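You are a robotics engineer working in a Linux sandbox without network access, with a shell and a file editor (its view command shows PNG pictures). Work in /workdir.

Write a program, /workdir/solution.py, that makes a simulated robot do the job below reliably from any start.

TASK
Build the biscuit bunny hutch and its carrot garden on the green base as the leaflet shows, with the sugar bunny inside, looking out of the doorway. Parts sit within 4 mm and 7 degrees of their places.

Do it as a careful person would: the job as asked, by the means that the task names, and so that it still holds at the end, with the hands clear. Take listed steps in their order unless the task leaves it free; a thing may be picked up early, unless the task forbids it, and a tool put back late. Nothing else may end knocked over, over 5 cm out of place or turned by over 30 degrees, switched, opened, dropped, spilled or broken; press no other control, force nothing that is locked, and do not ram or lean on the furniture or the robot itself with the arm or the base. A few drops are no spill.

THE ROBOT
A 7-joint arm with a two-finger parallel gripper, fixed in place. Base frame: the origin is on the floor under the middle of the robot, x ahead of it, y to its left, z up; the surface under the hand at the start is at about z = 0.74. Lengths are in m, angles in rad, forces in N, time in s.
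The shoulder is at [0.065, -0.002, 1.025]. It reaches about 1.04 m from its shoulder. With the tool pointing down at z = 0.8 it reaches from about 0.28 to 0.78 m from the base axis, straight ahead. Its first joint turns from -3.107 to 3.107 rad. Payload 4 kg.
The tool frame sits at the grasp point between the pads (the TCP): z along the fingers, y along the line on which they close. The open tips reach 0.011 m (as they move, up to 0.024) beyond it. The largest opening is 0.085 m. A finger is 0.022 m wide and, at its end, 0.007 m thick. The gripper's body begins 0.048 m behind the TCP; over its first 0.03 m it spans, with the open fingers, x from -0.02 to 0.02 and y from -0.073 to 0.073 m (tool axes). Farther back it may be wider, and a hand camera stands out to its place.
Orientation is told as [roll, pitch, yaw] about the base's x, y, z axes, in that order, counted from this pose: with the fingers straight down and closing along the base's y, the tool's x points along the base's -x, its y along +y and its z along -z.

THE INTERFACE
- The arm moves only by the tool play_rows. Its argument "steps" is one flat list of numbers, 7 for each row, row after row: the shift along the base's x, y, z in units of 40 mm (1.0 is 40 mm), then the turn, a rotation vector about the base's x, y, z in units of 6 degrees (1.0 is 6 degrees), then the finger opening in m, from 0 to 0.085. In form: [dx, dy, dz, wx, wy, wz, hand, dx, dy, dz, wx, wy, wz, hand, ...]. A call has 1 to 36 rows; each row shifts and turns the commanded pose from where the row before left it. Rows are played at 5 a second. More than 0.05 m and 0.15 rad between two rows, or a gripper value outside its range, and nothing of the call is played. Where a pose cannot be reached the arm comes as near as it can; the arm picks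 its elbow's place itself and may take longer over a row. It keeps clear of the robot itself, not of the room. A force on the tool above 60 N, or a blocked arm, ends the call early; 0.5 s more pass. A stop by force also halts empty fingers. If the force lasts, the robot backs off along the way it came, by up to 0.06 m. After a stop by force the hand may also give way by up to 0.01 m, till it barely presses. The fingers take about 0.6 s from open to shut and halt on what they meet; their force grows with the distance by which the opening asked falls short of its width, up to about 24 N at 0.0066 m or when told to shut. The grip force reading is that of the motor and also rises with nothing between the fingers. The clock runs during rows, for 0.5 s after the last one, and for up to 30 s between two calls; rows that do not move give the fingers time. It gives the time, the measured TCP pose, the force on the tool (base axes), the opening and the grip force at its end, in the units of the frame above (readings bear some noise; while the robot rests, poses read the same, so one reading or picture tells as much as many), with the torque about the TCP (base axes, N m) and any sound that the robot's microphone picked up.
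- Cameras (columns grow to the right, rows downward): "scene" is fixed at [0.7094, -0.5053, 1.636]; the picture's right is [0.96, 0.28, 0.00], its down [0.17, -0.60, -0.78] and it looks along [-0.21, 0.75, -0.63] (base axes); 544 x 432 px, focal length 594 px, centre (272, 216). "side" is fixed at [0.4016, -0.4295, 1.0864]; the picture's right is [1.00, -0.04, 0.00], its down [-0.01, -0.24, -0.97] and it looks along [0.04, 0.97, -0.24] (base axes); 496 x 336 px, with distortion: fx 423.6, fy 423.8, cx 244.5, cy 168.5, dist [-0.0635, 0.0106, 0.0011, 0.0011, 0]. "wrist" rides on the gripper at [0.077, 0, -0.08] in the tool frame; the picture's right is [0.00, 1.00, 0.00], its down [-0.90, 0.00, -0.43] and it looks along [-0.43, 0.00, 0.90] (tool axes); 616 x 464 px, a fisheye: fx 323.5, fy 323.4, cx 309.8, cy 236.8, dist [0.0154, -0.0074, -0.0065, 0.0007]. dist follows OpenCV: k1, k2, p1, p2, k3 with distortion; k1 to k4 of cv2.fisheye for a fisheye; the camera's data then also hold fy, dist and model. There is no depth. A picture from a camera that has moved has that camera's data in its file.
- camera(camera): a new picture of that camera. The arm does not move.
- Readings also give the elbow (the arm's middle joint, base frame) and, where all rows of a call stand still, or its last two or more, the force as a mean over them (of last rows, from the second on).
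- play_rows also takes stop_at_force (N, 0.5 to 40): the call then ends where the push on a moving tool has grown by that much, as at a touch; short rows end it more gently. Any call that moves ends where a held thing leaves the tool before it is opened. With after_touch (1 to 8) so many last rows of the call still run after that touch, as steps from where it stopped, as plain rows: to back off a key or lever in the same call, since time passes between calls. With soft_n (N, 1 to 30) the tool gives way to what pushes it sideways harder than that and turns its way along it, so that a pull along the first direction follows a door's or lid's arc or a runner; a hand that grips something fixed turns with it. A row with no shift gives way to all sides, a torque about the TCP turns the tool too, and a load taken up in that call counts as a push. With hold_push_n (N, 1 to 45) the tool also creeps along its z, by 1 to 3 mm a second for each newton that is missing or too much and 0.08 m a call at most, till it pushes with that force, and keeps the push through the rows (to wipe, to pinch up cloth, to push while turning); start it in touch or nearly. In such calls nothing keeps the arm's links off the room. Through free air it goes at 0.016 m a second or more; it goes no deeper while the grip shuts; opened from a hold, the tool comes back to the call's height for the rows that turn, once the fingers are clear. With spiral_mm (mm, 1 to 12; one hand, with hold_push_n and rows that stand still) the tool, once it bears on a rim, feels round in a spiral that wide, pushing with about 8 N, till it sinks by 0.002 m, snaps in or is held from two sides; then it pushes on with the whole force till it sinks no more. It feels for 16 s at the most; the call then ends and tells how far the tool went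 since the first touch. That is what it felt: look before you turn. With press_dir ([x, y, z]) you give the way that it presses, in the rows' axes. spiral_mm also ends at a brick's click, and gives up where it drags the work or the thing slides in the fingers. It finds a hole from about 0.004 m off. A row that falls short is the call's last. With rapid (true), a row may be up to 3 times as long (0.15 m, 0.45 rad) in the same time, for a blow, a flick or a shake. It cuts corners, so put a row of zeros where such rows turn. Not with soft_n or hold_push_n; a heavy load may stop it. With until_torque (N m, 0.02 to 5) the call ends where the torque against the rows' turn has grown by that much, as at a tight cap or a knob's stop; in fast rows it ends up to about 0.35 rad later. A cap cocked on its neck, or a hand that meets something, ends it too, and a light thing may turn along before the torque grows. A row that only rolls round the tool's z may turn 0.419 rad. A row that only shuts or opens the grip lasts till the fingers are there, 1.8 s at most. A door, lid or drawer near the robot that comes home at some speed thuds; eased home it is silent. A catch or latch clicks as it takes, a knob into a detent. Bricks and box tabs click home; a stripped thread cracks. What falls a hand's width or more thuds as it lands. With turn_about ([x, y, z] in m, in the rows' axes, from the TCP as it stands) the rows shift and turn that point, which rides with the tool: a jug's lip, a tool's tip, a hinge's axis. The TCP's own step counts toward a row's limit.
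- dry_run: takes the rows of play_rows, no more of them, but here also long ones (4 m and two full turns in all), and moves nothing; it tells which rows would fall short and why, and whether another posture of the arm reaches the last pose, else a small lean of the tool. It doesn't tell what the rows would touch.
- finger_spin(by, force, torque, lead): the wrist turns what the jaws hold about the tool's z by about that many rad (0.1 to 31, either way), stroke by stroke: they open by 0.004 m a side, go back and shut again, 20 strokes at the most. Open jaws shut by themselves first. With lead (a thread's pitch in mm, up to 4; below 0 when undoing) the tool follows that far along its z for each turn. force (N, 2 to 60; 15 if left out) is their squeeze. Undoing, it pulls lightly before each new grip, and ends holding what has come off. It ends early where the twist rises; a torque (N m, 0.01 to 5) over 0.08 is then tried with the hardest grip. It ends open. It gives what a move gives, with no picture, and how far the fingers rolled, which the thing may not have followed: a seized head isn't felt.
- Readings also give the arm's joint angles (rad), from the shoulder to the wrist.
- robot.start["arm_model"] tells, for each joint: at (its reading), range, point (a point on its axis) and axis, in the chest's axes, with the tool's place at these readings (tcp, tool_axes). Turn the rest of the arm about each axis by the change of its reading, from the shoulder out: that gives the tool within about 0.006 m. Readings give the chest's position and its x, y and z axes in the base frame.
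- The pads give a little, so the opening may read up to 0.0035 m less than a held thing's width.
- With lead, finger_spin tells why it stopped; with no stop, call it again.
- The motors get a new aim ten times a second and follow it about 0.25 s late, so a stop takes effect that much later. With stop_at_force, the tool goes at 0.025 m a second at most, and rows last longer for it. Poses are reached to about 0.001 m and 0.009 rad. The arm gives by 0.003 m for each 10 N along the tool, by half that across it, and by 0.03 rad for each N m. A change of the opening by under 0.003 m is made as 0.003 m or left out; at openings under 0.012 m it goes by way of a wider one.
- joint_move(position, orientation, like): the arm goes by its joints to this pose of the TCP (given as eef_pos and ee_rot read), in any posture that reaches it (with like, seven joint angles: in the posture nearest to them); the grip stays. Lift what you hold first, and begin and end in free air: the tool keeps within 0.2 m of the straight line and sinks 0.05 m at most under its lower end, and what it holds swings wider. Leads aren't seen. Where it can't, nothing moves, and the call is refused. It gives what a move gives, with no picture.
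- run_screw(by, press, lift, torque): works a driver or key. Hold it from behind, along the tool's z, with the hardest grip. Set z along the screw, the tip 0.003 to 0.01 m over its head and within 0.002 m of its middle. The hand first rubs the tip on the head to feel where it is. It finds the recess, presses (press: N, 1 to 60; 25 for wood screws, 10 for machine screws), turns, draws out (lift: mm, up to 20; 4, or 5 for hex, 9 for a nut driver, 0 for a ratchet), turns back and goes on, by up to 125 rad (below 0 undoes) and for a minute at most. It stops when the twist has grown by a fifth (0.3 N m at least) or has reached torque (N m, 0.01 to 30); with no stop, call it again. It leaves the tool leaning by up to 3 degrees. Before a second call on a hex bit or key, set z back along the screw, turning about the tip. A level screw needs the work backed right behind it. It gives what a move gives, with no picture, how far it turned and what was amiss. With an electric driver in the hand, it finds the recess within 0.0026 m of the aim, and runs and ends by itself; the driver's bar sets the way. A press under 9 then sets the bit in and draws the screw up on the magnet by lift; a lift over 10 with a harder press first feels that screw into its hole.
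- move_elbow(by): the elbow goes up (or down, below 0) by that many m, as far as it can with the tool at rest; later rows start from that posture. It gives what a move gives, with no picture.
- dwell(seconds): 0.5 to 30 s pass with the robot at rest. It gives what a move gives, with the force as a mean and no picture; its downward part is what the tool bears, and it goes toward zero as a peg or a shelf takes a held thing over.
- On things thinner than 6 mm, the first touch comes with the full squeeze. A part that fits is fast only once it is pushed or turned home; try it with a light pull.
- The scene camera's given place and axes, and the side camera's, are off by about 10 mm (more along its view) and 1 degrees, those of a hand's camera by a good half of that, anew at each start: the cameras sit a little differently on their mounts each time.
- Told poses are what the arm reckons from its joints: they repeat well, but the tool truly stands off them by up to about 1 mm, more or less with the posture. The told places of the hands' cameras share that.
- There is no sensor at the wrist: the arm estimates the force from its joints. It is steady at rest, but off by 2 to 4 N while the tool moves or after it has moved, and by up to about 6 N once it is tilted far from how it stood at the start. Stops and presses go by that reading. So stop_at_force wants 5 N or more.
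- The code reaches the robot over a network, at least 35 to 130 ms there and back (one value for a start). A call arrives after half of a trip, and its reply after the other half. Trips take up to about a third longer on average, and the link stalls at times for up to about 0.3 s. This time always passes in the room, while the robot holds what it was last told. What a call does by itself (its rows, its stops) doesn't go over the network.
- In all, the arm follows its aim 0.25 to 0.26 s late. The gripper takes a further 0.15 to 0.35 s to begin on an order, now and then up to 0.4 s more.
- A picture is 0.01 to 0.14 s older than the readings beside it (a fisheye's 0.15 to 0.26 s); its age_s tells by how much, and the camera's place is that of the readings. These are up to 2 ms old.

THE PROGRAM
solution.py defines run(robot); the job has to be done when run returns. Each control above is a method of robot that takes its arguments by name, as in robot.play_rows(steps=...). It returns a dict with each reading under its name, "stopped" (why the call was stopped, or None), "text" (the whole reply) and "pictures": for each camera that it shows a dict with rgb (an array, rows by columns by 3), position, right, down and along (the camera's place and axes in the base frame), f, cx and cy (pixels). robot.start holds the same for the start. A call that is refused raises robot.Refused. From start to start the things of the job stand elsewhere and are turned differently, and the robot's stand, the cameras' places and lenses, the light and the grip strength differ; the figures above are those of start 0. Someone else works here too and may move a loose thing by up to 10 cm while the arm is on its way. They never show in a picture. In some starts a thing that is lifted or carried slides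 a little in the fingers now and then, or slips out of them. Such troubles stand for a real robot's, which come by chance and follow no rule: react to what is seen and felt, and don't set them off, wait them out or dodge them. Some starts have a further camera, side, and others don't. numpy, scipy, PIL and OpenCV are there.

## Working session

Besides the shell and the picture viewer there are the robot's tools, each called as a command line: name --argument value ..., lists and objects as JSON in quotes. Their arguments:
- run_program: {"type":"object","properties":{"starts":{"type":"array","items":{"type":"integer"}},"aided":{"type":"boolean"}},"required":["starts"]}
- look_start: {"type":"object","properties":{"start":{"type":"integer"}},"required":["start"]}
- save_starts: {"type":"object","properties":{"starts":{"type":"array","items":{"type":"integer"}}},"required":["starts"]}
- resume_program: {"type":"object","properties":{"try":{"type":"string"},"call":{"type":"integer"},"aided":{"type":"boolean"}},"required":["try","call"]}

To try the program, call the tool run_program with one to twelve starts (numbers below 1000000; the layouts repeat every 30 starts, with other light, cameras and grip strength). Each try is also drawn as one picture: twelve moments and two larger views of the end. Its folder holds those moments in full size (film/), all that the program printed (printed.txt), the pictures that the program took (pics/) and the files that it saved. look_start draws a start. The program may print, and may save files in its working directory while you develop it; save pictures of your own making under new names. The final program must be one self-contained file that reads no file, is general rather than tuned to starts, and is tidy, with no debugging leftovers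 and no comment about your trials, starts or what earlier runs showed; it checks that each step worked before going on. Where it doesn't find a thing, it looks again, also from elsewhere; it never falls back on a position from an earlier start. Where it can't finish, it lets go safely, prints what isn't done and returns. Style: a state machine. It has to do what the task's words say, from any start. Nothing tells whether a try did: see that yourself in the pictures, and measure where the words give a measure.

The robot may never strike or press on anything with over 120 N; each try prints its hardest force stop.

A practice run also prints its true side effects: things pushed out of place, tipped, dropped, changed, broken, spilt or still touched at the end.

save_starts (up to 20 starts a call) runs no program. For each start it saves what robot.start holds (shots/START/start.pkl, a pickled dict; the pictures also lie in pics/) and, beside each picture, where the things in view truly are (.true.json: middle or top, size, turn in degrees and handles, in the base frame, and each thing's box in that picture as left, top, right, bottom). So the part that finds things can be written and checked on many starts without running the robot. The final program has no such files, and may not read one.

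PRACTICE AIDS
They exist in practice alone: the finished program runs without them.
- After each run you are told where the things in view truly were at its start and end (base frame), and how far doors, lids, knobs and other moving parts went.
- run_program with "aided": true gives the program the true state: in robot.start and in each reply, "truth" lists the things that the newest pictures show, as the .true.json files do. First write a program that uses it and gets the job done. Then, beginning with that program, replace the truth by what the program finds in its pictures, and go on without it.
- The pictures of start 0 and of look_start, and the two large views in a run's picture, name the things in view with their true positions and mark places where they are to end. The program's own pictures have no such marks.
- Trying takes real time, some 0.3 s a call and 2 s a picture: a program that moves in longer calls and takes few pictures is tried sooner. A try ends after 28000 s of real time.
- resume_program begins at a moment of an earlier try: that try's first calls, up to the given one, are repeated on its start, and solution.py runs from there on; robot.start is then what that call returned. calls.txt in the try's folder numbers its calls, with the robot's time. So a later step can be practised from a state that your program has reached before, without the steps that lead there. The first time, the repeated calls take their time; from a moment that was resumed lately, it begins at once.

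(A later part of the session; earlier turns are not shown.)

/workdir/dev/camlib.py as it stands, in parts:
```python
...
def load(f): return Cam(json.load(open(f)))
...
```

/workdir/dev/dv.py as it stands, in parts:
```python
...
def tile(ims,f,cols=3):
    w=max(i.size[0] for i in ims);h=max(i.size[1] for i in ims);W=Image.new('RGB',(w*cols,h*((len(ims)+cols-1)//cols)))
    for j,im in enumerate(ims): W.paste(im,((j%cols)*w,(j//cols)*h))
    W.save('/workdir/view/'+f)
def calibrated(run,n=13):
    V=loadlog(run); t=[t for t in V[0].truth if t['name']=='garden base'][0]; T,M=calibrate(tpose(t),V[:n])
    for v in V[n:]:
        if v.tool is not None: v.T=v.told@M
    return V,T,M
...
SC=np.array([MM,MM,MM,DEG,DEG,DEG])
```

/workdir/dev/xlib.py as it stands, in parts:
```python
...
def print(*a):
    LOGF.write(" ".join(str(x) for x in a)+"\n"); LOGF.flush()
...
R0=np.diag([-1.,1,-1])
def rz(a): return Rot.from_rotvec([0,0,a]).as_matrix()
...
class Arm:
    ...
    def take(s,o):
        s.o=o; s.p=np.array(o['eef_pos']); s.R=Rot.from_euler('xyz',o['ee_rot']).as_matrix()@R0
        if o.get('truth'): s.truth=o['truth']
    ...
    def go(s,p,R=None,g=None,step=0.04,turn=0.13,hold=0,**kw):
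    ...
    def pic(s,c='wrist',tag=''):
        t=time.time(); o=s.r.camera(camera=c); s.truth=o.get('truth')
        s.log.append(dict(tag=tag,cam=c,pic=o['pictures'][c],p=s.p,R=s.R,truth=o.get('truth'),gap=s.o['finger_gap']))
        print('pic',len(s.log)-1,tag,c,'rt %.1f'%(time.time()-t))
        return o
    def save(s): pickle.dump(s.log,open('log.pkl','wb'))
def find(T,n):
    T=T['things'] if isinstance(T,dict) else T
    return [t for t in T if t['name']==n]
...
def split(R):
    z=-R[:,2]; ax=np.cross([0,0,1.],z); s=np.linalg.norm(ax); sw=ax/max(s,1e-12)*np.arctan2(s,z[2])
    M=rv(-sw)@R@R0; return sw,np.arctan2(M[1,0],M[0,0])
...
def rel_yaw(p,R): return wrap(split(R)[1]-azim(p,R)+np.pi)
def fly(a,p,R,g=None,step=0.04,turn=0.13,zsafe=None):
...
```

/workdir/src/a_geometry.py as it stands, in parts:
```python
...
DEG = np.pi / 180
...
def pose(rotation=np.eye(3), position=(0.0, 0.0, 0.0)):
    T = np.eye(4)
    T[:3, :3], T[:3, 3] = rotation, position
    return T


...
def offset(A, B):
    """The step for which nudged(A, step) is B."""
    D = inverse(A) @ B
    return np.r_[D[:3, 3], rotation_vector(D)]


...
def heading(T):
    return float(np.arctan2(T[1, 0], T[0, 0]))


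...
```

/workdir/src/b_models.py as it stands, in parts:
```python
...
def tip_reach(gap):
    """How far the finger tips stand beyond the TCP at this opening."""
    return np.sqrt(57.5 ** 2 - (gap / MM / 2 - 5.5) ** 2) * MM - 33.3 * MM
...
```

```bash
cd /workdir && cat > dev/t5.py <<'E'
exec(open('/workdir/dev/dv.py').read())
import sys
L=pickle.load(open(f'/workdir/runs/{sys.argv[1]}/log.pkl','rb'))
ims=[]
for i,l in enumerate(L):
    if any(l['tag'].startswith(s) for s in sys.argv[2].split(',')) and not l['tag'].endswith('above'):
        im=Image.fromarray(np.clip(l['pic']['rgb']*1.4,0,255).astype(np.uint8)).crop((100,100,516,464)); ImageDraw.Draw(im).text((4,4),'%d %s %.1f'%(i,l['tag'],l['gap']*1000),fill=(0,255,255)); ims.append(im)
tile(ims,'a.png',4)
E
python dev/t5.py 009_start5 roof-1,roll; grep -i "sound\|crack\|thud\|snap" runs/009_start*/dev.txt | cut -c1-250; grep -A4 "^GRIP\|^PUT" runs/009_start14/dev.txt | grep "GRIP\|PUT\|gap" | paste - - | cut -c1-200
```

```text
GRIP bunny time: 39.7	PUT bunny [-0.   0.4 -1.4] time: 51.8
GRIP window time: 64.0	PUT window [ 0.2  0.7 -0.1] time: 75.6
GRIP wall0 time: 88.6	PUT wall0 [ 0.   0.1 -0.2] time: 102.2
GRIP wall1 time: 116.8	PUT wall1 [-0.3  0.1  1.2] time: 130.6
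GRIP door time: 144.8	PUT door [ 0.5 -0.1  0. ] time: 156.5
GRIP roof-1 time: 168.5	PUT roof-1 [-1.3  2.2  4.2] time: 180.6
GRIP roof1 time: 193.4	PUT roof1 [-0.8  0.9 -0.8] time: 209.2
GRIP roll time: 224.0	PUT roll [-0.5 -0.5 -6.3] time: 235.6
GRIP carrot time: 247.4	PUT carrot [ 0.9  0.1 11.4] time: 258.8
GRIP carrot time: 271.6	PUT carrot [-0.6  2.6  8.3] time: 283.2
GRIP carrot time: 295.9	PUT carrot [ 0.5  0.  -0.1] time: 308.6
GRIP fence time: 320.8	PUT fence [ 1.   0.7 17.8] time: 335.9
GRIP fence time: 352.3	PUT fence [-0.3 -0.4  0.1] time: 366.5
GRIP fence time: 380.7	PUT fence [ 0.4  1.  17.3] time: 395.6
```

View /workdir/view/a.png

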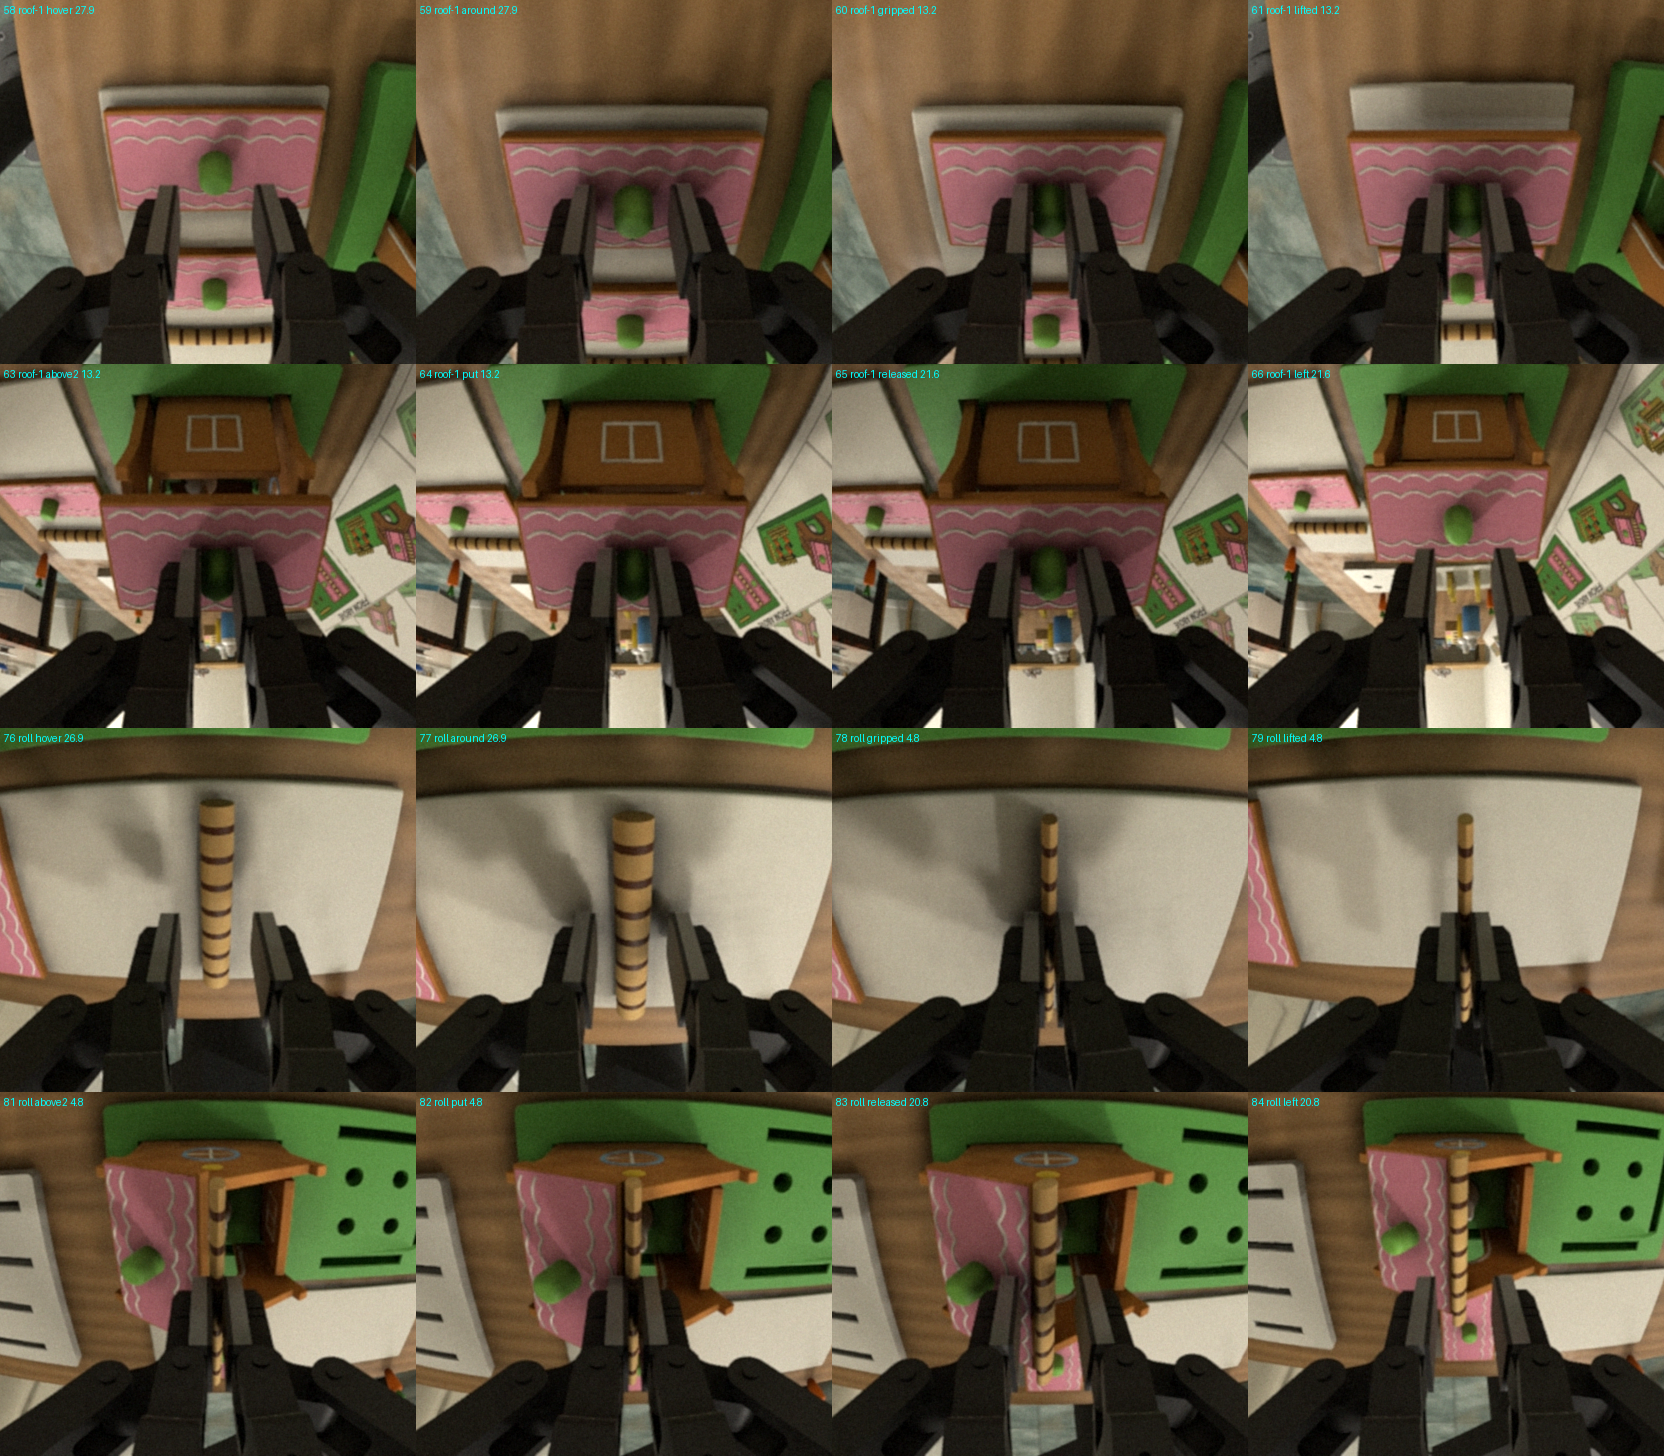

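```bash
cd /workdir && cat > dev/x5.py <<'E'
def run(robot):
    a=Arm(robot); T=robot.start['truth']; D=np.radians
    try: job(robot,a,T,D)
    finally: a.save()
def job(robot,a,T,D):
    def best(p,h,n=2):
        hs=[h+k*2*np.pi/n for k in range(n)]
        return min(hs,key=lambda h:abs(rel_yaw(p,rz(h)@R0)))
    def test(name,k,deep,gap,dh,asks,tag):
        t=find(T,name)[k]
        h=best(np.array(t['centre']),D(t['yaw'])+dh); R=rz(h)@R0; tip=tip_reach(gap)
        a.go([*a.p[:2],0.9]); fly(a,np.array([*t['centre'][:2],0.86]),R,g=gap+0.01); a.pic(tag=tag+' hover')
        t=min(find(a.truth,name),key=lambda u:np.linalg.norm(np.array(u['centre'])-t['centre']))
        p=np.array([*t['centre'][:2],t['foot_top_z'][0]+deep+tip]); a.go(p+[0,0,.03],R); a.go(p,R,step=0.01,hold=1); a.pic(tag=tag+' open')
        for g in asks:
            o=robot.play_rows(steps=[0,0,0,0,0,0,g/1000]*5); a.take(o); a.g=g/1000; s='ASK %s %.1f gap %.1f grip %.1f'%(tag,g,o['finger_gap']*1000,o['grip_force']); a.pic(tag=tag+' ask %.1f'%g)
            o=robot.play_rows(steps=[0,0,.1,0,0,0,g/1000]*2+[0,0,0,0,0,0,g/1000]*2); a.take(o); a.pic(tag=tag+' up %.1f'%g)
            u=min(find(a.truth,name),key=lambda u:np.linalg.norm(np.array(u['centre'])-t['centre']))
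            s+=' | up gap %.1f grip %.1f z %.3f %s %s'%(o['finger_gap']*1000,o['grip_force'],u['foot_top_z'][0],u['size'],o['stopped'])
            o=robot.play_rows(steps=[0,0,-.1,0,0,0,g/1000]*2+[0,0,0,0,0,0,g/1000]+[0,0,0,0,0,0,gap+0.01]*3); a.take(o); a.g=gap+0.01; a.pic(tag=tag+' rel %.1f'%g)
            print(s,'| open gap %.1f grip %.1f'%(o['finger_gap']*1000,o['grip_force']))
    first=abs(find(T,'garden base')[0]['centre'][0]-0.377)<0.002
    test('biscuit roof',0,0.009,0.014,0,[15.5,15,14.5,14,13.5,13,12.5,12,11.5,11,10,9] if first else [14.5,14,13.5,13],'roof')
    test('wafer roll',0,0.002,0.013,np.pi/2,[14,13.5,13,12.5,12,11.5,11,10.5,10,9,8] if first else [13,12.5,12,11.5],'roll')
    a.go([*a.p[:2],0.9])
E
cat src/a_geometry.py src/b_models.py src/c_vision.py dev/xlib.py dev/x5.py > solution.py
```

```text
(no output)
```

run_program --starts '[5,22]' --aided true

```text
start 5: the program ran to its end; ended at 144 s after 151 calls; force stops 0; side effects: none; picture: runs/010_start5/film.png
truly, at the start (base frame, m): garden base middle [0.377, 0.517, 0.748], turned -45.0 degrees; window gable middle [0.201, 0.696, 0.792], turned -47.0 degrees; doorway gable middle [0.165, 0.662, 0.792], turned -47.0 degrees; biscuit wall middle [0.128, 0.628, 0.774], turned -47.0 degrees; biscuit wall middle [0.091, 0.594, 0.774], turned -47.0 degrees; sugar fence middle [0.566, 0.378, 0.763], turned -40.0 degrees; sugar fence middle [0.542, 0.349, 0.763], turned -40.0 degrees; sugar fence middle [0.518, 0.319, 0.763], turned -40.0 degrees; marzipan carrot middle [0.533, 0.178, 0.763], turned 58.0 degrees; marzipan carrot middle [0.661, 0.326, 0.763], turned -60.0 degrees; marzipan carrot middle [0.7, 0.434, 0.763], turned 84.0 degrees; marzipan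 carrot middle [0.328, 0.257, 0.763], turned -7.0 degrees; biscuit roof middle [0.223, 0.477, 0.757], turned -45.0 degrees; biscuit roof middle [0.283, 0.417, 0.757], turned -45.0 degrees; wafer roll middle [0.33, 0.37, 0.751], turned -45.0 degrees; sugar bunny middle [0.395, 0.223, 0.765], turned 161.0 degrees
truly, at the end (base frame, m): garden base middle [0.377, 0.517, 0.748], turned -45.0 degrees; window gable middle [0.201, 0.696, 0.792], turned -47.0 degrees; doorway gable middle [0.165, 0.662, 0.792], turned -47.0 degrees; biscuit wall middle [0.128, 0.628, 0.774], turned -47.0 degrees; biscuit wall middle [0.091, 0.594, 0.774], turned -47.0 degrees; sugar fence middle [0.566, 0.378, 0.763], turned -40.0 degrees; sugar fence middle [0.542, 0.349, 0.763], turned -40.0 degrees; sugar fence middle [0.518, 0.319, 0.763], turned -40.0 degrees; marzipan carrot middle [0.533, 0.178, 0.763], turned 58.0 degrees; marzipan carrot middle [0.661, 0.326, 0.763], turned -60.0 degrees; marzipan carrot middle [0.7, 0.434, 0.763], turned 84.0 degrees; marzipan carrot middle [0.328, 0.257, 0.763], turned -7.0 degrees; biscuit roof middle [0.223, 0.477, 0.757], turned -45.0 degrees; biscuit roof middle [0.283, 0.417, 0.757], turned -45.0 degrees; wafer roll middle [0.33, 0.37, 0.751], turned -45.0 degrees; sugar bunny middle [0.395, 0.223, 0.765], turned 161.0 degrees

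start 22: the program ran to its end; ended at 60 s after 61 calls; force stops 0; side effects: none; picture: runs/010_start22/film.png
truly, at the start (base frame, m): garden base middle [0.433, 0.477, 0.748], turned -48.0 degrees; window gable middle [0.284, 0.636, 0.792], turned -65.0 degrees; doorway gable middle [0.239, 0.615, 0.792], turned -65.0 degrees; biscuit wall middle [0.194, 0.593, 0.774], turned -65.0 degrees; biscuit wall middle [0.149, 0.572, 0.774], turned -65.0 degrees; sugar fence middle [0.607, 0.325, 0.763], turned -43.0 degrees; sugar fence middle [0.581, 0.297, 0.763], turned -43.0 degrees; sugar fence middle [0.555, 0.269, 0.763], turned -43.0 degrees; marzipan carrot middle [0.601, 0.16, 0.763], turned -155.0 degrees; marzipan carrot middle [0.758, 0.423, 0.763], turned -172.0 degrees; marzipan carrot middle [0.414, 0.192, 0.763], turned -24.0 degrees; marzipan carrot middle [0.691, 0.208, 0.763], turned 99.0 degrees; biscuit roof middle [0.258, 0.442, 0.757], turned -45.0 degrees; biscuit roof middle [0.318, 0.382, 0.757], turned -45.0 degrees; wafer roll middle [0.366, 0.334, 0.751], turned -45.0 degrees; sugar bunny middle [0.389, 0.242, 0.77], turned -175.0 degrees
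truly, at the end (base frame, m): garden base middle [0.433, 0.477, 0.748], turned -48.0 degrees; window gable middle [0.284, 0.636, 0.792], turned -65.0 degrees; doorway gable middle [0.239, 0.615, 0.792], turned -65.0 degrees; biscuit wall middle [0.194, 0.593, 0.774], turned -65.0 degrees; biscuit wall middle [0.149, 0.572, 0.774], turned -65.0 degrees; sugar fence middle [0.607, 0.325, 0.763], turned -43.0 degrees; sugar fence middle [0.581, 0.297, 0.763], turned -43.0 degrees; sugar fence middle [0.555, 0.269, 0.763], turned -43.0 degrees; marzipan carrot middle [0.601, 0.16, 0.763], turned -155.0 degrees; marzipan carrot middle [0.758, 0.423, 0.763], turned -172.0 degrees; marzipan carrot middle [0.414, 0.192, 0.763], turned -24.0 degrees; marzipan carrot middle [0.691, 0.208, 0.763], turned 99.0 degrees; biscuit roof middle [0.258, 0.442, 0.757], turned -45.0 degrees; biscuit roof middle [0.318, 0.382, 0.757], turned -45.0 degrees; wafer roll middle [0.365, 0.333, 0.751], turned -45.0 degrees; sugar bunny middle [0.389, 0.242, 0.77], turned -175.0 degrees
```

```bash
cd /workdir && grep -h ASK runs/010_start5/dev.txt runs/010_start22/dev.txt
```

```text
ASK roof 15.5 gap 15.1 grip 0.1 | up gap 15.1 grip 0.1 z 0.745 [0.054, 0.098, 0.023] None | open gap 24.4 grip 0.0
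ASK roof 15.0 gap 15.1 grip 0.1 | up gap 15.1 grip 0.0 z 0.745 [0.054, 0.098, 0.023] None | open gap 23.9 grip 0.2
ASK roof 14.5 gap 14.7 grip 1.2 | up gap 14.7 grip 1.9 z 0.753 [0.054, 0.098, 0.023] None | open gap 23.5 grip 0.1
ASK roof 14.0 gap 14.7 grip 2.9 | up gap 14.7 grip 3.0 z 0.753 [0.054, 0.098, 0.023] None | open gap 24.4 grip 0.2
ASK roof 13.5 gap 14.7 grip 3.6 | up gap 14.7 grip 3.4 z 0.753 [0.054, 0.098, 0.023] None | open gap 24.4 grip 0.1
ASK roof 13.0 gap 14.7 grip 3.1 | up gap 14.7 grip 3.9 z 0.753 [0.054, 0.098, 0.023] None | open gap 24.4 grip 0.1
ASK roof 12.5 gap 14.7 grip 6.1 | up gap 14.7 grip 6.1 z 0.753 [0.054, 0.098, 0.023] None | open gap 23.9 grip 0.1
ASK roof 12.0 gap 14.7 grip 7.0 | up gap 14.7 grip 7.0 z 0.753 [0.054, 0.098, 0.023] None | open gap 23.9 grip 0.2
ASK roof 11.5 gap 14.7 grip 9.4 | up gap 14.7 grip 9.3 z 0.753 [0.054, 0.098, 0.023] None | open gap 23.5 grip 0.0
ASK roof 11.0 gap 14.7 grip 10.1 | up gap 14.7 grip 9.9 z 0.753 [0.054, 0.098, 0.023] None | open gap 23.5 grip 0.1
ASK roof 10.0 gap 14.7 grip 13.7 | up gap 14.7 grip 15.0 z 0.753 [0.054, 0.098, 0.023] None | open gap 23.5 grip 0.0
ASK roof 9.0 gap 14.5 grip 17.4 | up gap 14.5 grip 17.0 z 0.753 [0.054, 0.098, 0.023] None | open gap 24.4 grip 0.0
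ASK roll 14.0 gap 14.5 grip 0.0 | up gap 14.5 grip 0.1 z 0.745 [0.013, 0.09, 0.013] None | open gap 23.5 grip 0.1
ASK roll 13.5 gap 13.7 grip 0.1 | up gap 13.7 grip 0.0 z 0.745 [0.013, 0.09, 0.013] None | open gap 23.5 grip 0.0
ASK roll 13.0 gap 13.7 grip 0.1 | up gap 13.7 grip 0.2 z 0.745 [0.013, 0.09, 0.013] None | open gap 23.5 grip 0.1
ASK roll 12.5 gap 12.4 grip 0.0 | up gap 12.4 grip 0.3 z 0.753 [0.013, 0.09, 0.013] None | open gap 23.5 grip 0.1
ASK roll 12.0 gap 12.0 grip 1.0 | up gap 12.0 grip 0.9 z 0.754 [0.013, 0.09, 0.013] None | open gap 22.9 grip 0.2
ASK roll 11.5 gap 12.0 grip 0.8 | up gap 12.0 grip 1.2 z 0.753 [0.013, 0.09, 0.013] None | open gap 23.1 grip 0.2
ASK roll 11.0 gap 11.5 grip 1.4 | up gap 11.5 grip 1.6 z 0.753 [0.013, 0.09, 0.013] None | open gap 22.5 grip 0.0
ASK roll 10.5 gap 11.5 grip 2.7 | up gap 11.5 grip 2.4 z 0.752 [0.013, 0.09, 0.013] None | open gap 23.1 grip 0.0
ASK roll 10.0 gap 11.1 grip 2.8 | up gap 11.1 grip 3.5 z 0.753 [0.013, 0.09, 0.013] None | open gap 23.1 grip 0.1
ASK roll 9.0 gap 10.5 grip 6.7 | up gap 10.5 grip 6.6 z 0.753 [0.013, 0.09, 0.013] None | open gap 23.1 grip 0.0
ASK roll 8.0 gap 10.5 grip 5.9 | up gap 10.5 grip 6.0 z 0.752 [0.013, 0.09, 0.013] None | open gap 23.1 grip 0.1
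ASK roof 14.5 gap 14.8 grip 0.6 | up gap 14.8 grip 0.5 z 0.753 [0.054, 0.098, 0.023] None | open gap 24.1 grip 0.0
ASK roof 14.0 gap 14.8 grip 2.9 | up gap 14.8 grip 2.6 z 0.753 [0.054, 0.098, 0.023] None | open gap 24.4 grip 0.0
ASK roof 13.5 gap 14.8 grip 3.6 | up gap 14.8 grip 4.0 z 0.753 [0.054, 0.098, 0.023] None | open gap 24.4 grip 0.1
ASK roof 13.0 gap 14.0 grip 3.2 | up gap 14.0 grip 3.1 z 0.752 [0.054, 0.098, 0.023] None | open gap 24.4 grip 0.0
ASK roll 13.0 gap 13.7 grip 0.1 | up gap 13.7 grip 0.1 z 0.745 [0.013, 0.09, 0.013] None | open gap 23.5 grip 0.1
ASK roll 12.5 gap 12.3 grip 0.8 | up gap 12.3 grip 0.0 z 0.753 [0.013, 0.09, 0.013] None | open gap 23.5 grip 0.1
ASK roll 12.0 gap 12.0 grip 1.1 | up gap 12.0 grip 1.2 z 0.753 [0.013, 0.09, 0.013] None | open gap 22.7 grip 0.0
ASK roll 11.5 gap 12.0 grip 0.7 | up gap 12.0 grip 1.0 z 0.753 [0.013, 0.09, 0.013] None | open gap 22.7 grip 0.0
```

```bash
cd /workdir && cat > dev/t5.py <<'E'
exec(open('/workdir/dev/dv.py').read())
import sys
L=pickle.load(open(f'/workdir/runs/{sys.argv[1]}/log.pkl','rb'))
ims=[]
idx=[int(x) for x in sys.argv[2].split(',')] if sys.argv[2][0].isdigit() else [i for i,l in enumerate(L) if any(l['tag'].startswith(s) for s in sys.argv[2].split(',')) and any(l['tag'].endswith(s) for s in sys.argv[3].split(','))]
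for i in idx:
    l=L[i]
    im=Image.fromarray(np.clip(l['pic']['rgb']*1.4,0,255).astype(np.uint8)).crop((130,100,486,420)); ImageDraw.Draw(im).text((4,4),'%d %s %.1f'%(i,l['tag'],l['gap']*1000),fill=(0,255,255)); ims.append(im)
tile(ims,'a.png',5)
E
python dev/t5.py 009_start5 bunny,window,wall0,carrot,fence hover,lifted,above2,put,left; python - <<'E'
from PIL import Image
im=Image.open('/workdir/view/a.png'); w,h=im.size; rows=[0,1,2,3,6]
o=Image.new('RGB',(w,320*5))
for i,r in enumerate(rows): o.paste(im.crop((0,320*r,w,320*r+320)),(0,320*i))
o.save('/workdir/view/a.png')
E
```

```text
(no output)
```

View /workdir/view/a.png

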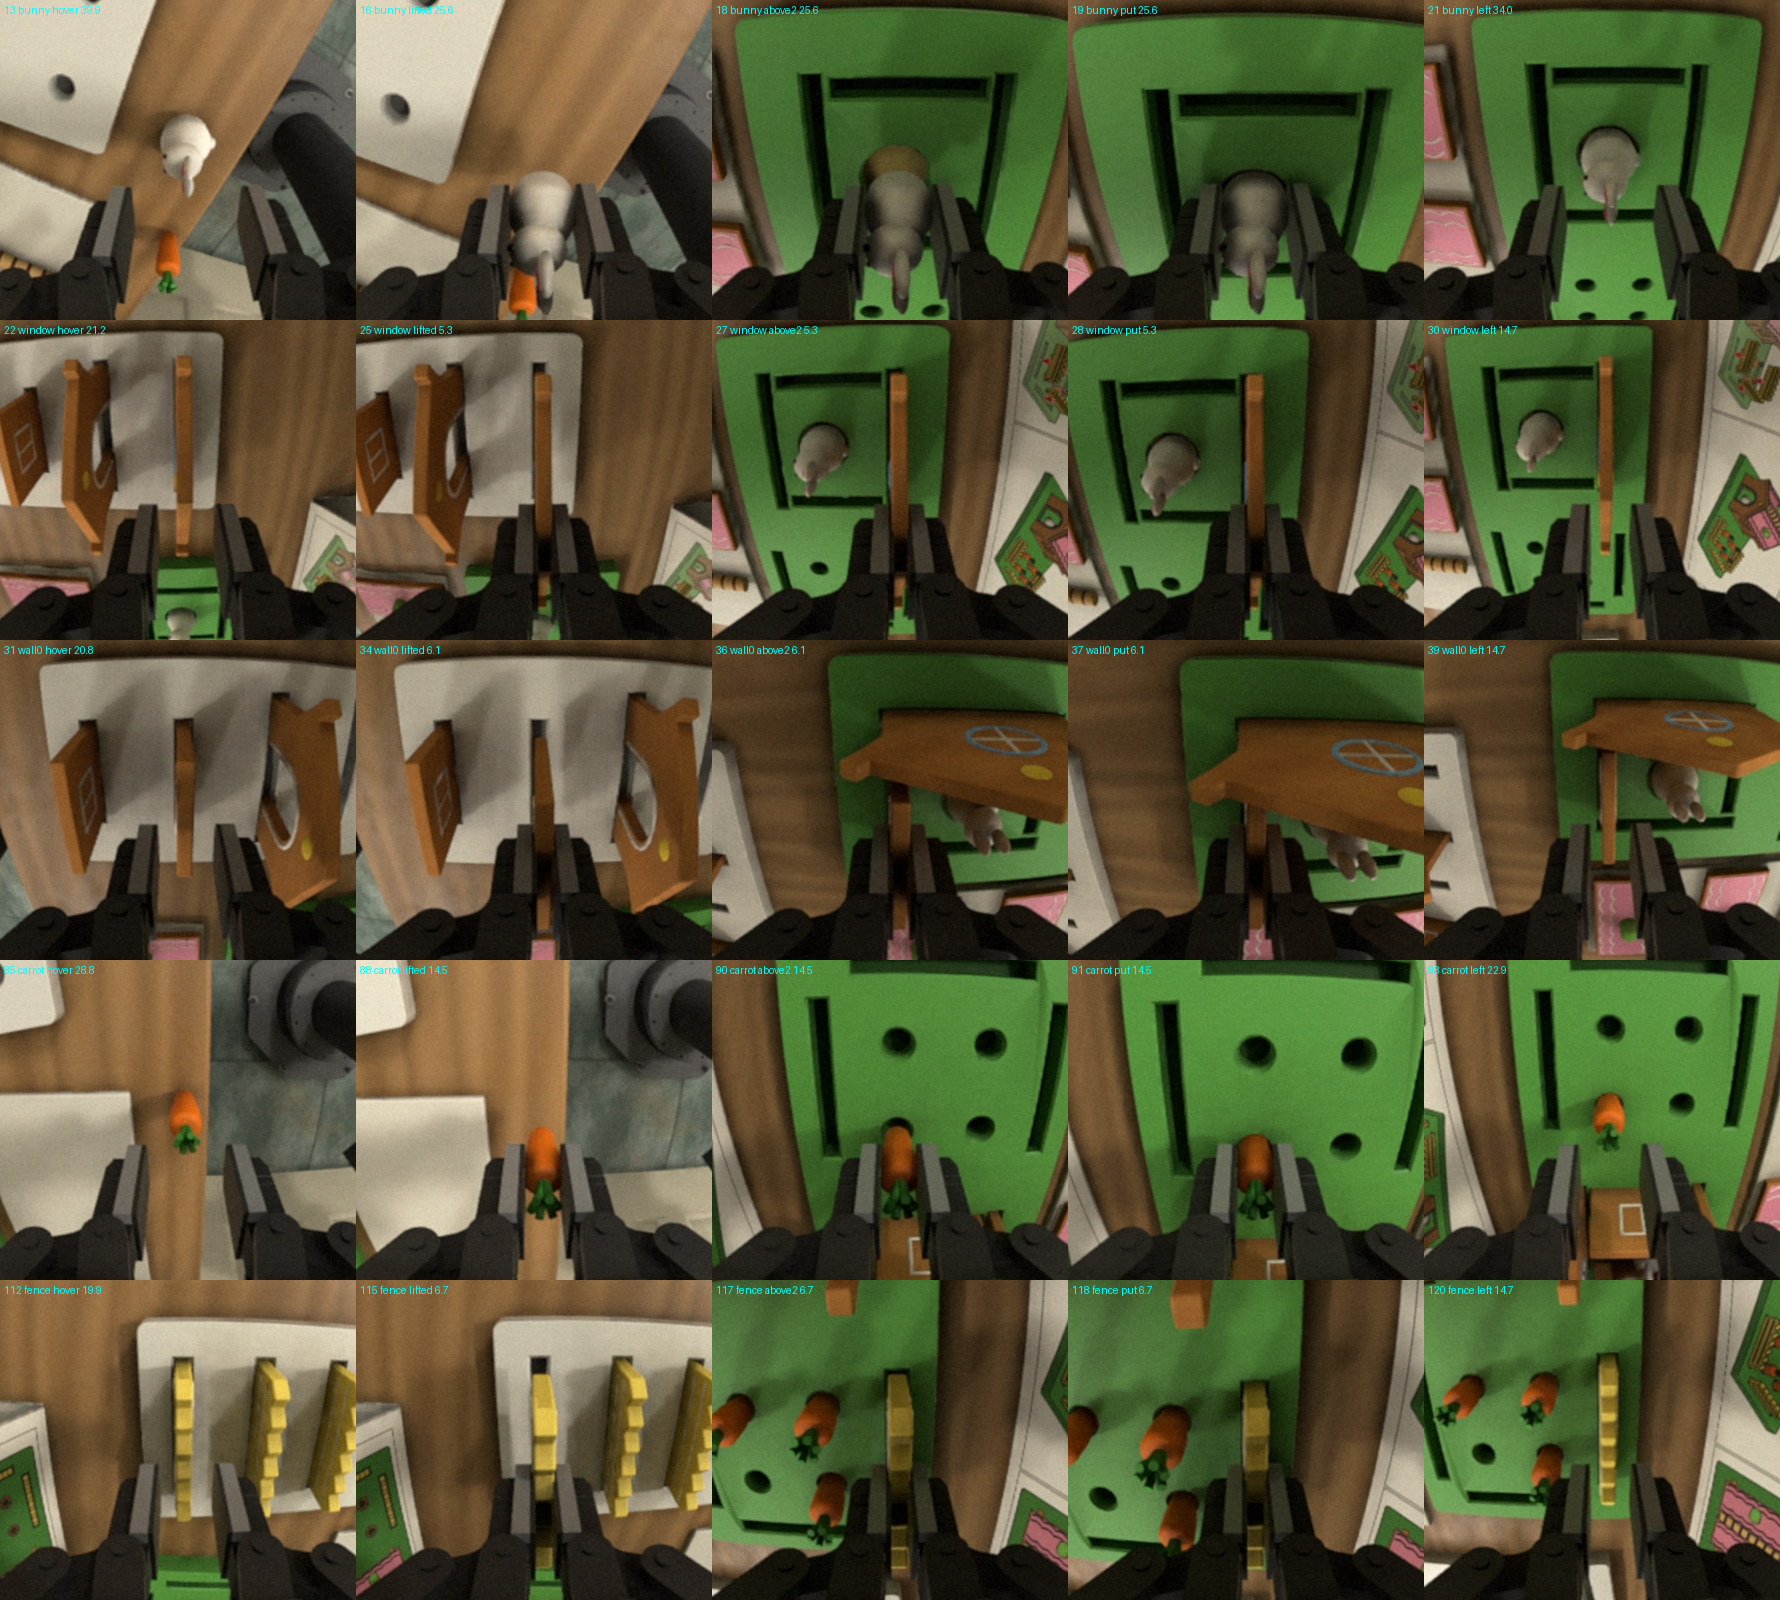

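```bash
cd /workdir && python dev/t5.py 009_start14 roof,carrot,fence hover,lifted,above2,put,left; python - <<'E'
from PIL import Image
im=Image.open('/workdir/view/a.png'); w,h=im.size; rows=[0,1,2,3,5,7]
o=Image.new('RGB',(w,320*6))
for i,r in enumerate(rows): o.paste(im.crop((0,320*r,w,320*r+320)),(0,320*i))
o.save('/workdir/view/a.png')
E
grep -n "STOP" runs/009_start14/dev.txt | cut -c1-200
```

```text
56:STOP stopped in row 8: the force on the tool changed by as much as was asked; the commanded pose now lies on the row's line, as far along as the tool got
107:STOP stopped in row 7: the force on the tool changed by as much as was asked; the commanded pose now lies on the row's line, as far along as the tool got
159:STOP stopped in row 7: the force on the tool changed by as much as was asked; the commanded pose now lies on the row's line, as far along as the tool got
211:STOP stopped in row 8: the force on the tool changed by as much as was asked; the commanded pose now lies on the row's line, as far along as the tool got
263:STOP stopped in row 7: the force on the tool changed by as much as was asked; the commanded pose now lies on the row's line, as far along as the tool got
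315:STOP stopped in row 7: the force on the tool changed by as much as was asked; the commanded pose now lies on the row's line, as far along as the tool got
366:STOP stopped in row 8: the force on the tool changed by as much as was asked; the commanded pose now lies on the row's line, as far along as the tool got
463:STOP stopped in row 2: the force on the tool passed its limit at 60 N (the readings are from after the stop); the commanded pose is now the measured one
467:STOP stopped in row 4: the force on the tool changed by as much as was asked; the commanded pose now lies on the row's line, as far along as the tool got
521:STOP stopped in row 6: the force on the tool changed by as much as was asked; the commanded pose now lies on the row's line, as far along as the tool got
575:STOP stopped in row 7: the force on the tool changed by as much as was asked; the commanded pose now lies on the row's line, as far along as the tool got
629:STOP stopped in row 4: the force on the tool changed by as much as was asked; the commanded pose now lies on the row's line, as far along as the tool got
682:STOP stopped in row 7: the force on the tool changed by as much as was asked; the commanded pose now lies on the row's line, as far along as the tool got
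736:STOP stopped in row 3: the force on the tool changed by as much as was asked; the commanded pose now lies on the row's line, as far along as the tool got
```

View /workdir/view/a.png

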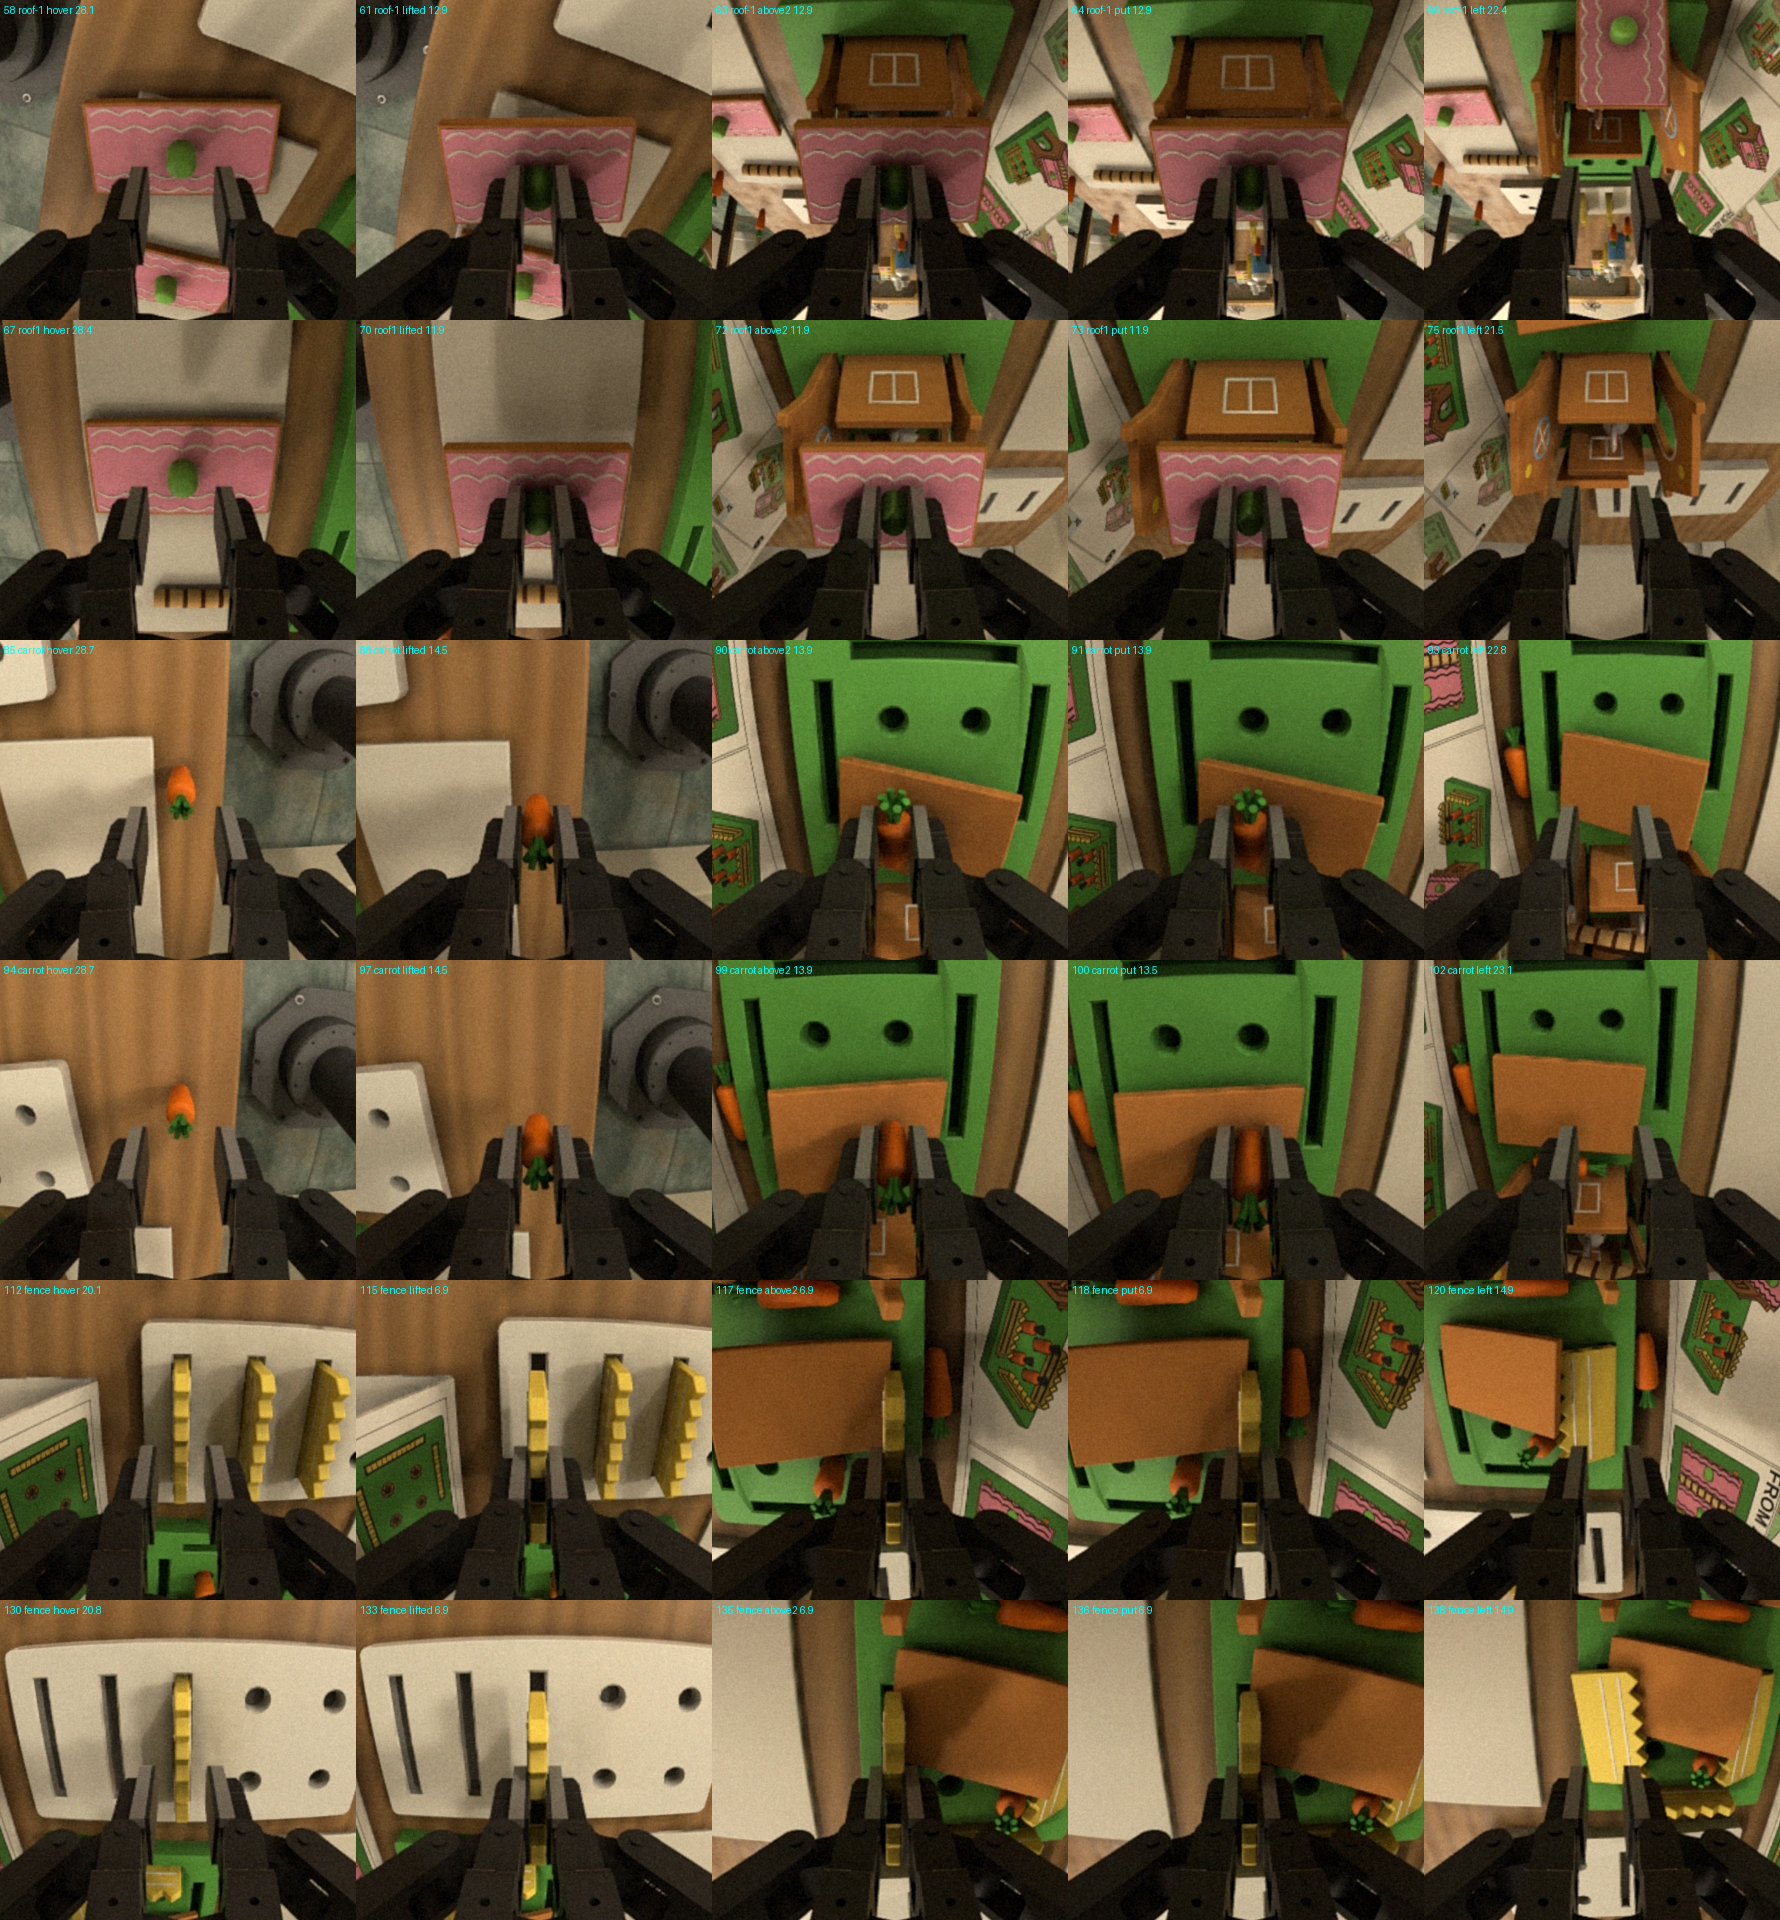

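```bash
cd /workdir && cat > dev/t6.py <<'E'
exec(open('/workdir/dev/dv.py').read())
V,B,M=calibrated('009_start14')
print(B[:3,3],heading(B)/DEG,offset(pose(),M)/SC)
def crop(i,box,sc):
    im=Image.fromarray(np.clip(V[i].image*200,0,255).astype(np.uint8)).crop(box); return im.resize((im.size[0]*sc,im.size[1]*sc),Image.BICUBIC)
ims=[crop(138,(260,150,420,310),4),crop(102,(130,130,290,290),4),crop(58,(230,190,390,350),4),crop(91,(230,210,390,370),4),crop(64,(170,110,330,270),4),crop(72,(180,110,340,270),4)]
tile(ims,'a.png',3)
E
python dev/t6.py
```

```text
[0.44 0.48 0.74] -44.99145941489853 [ -0.41   5.62 -13.29   0.37   0.04   0.23]
```

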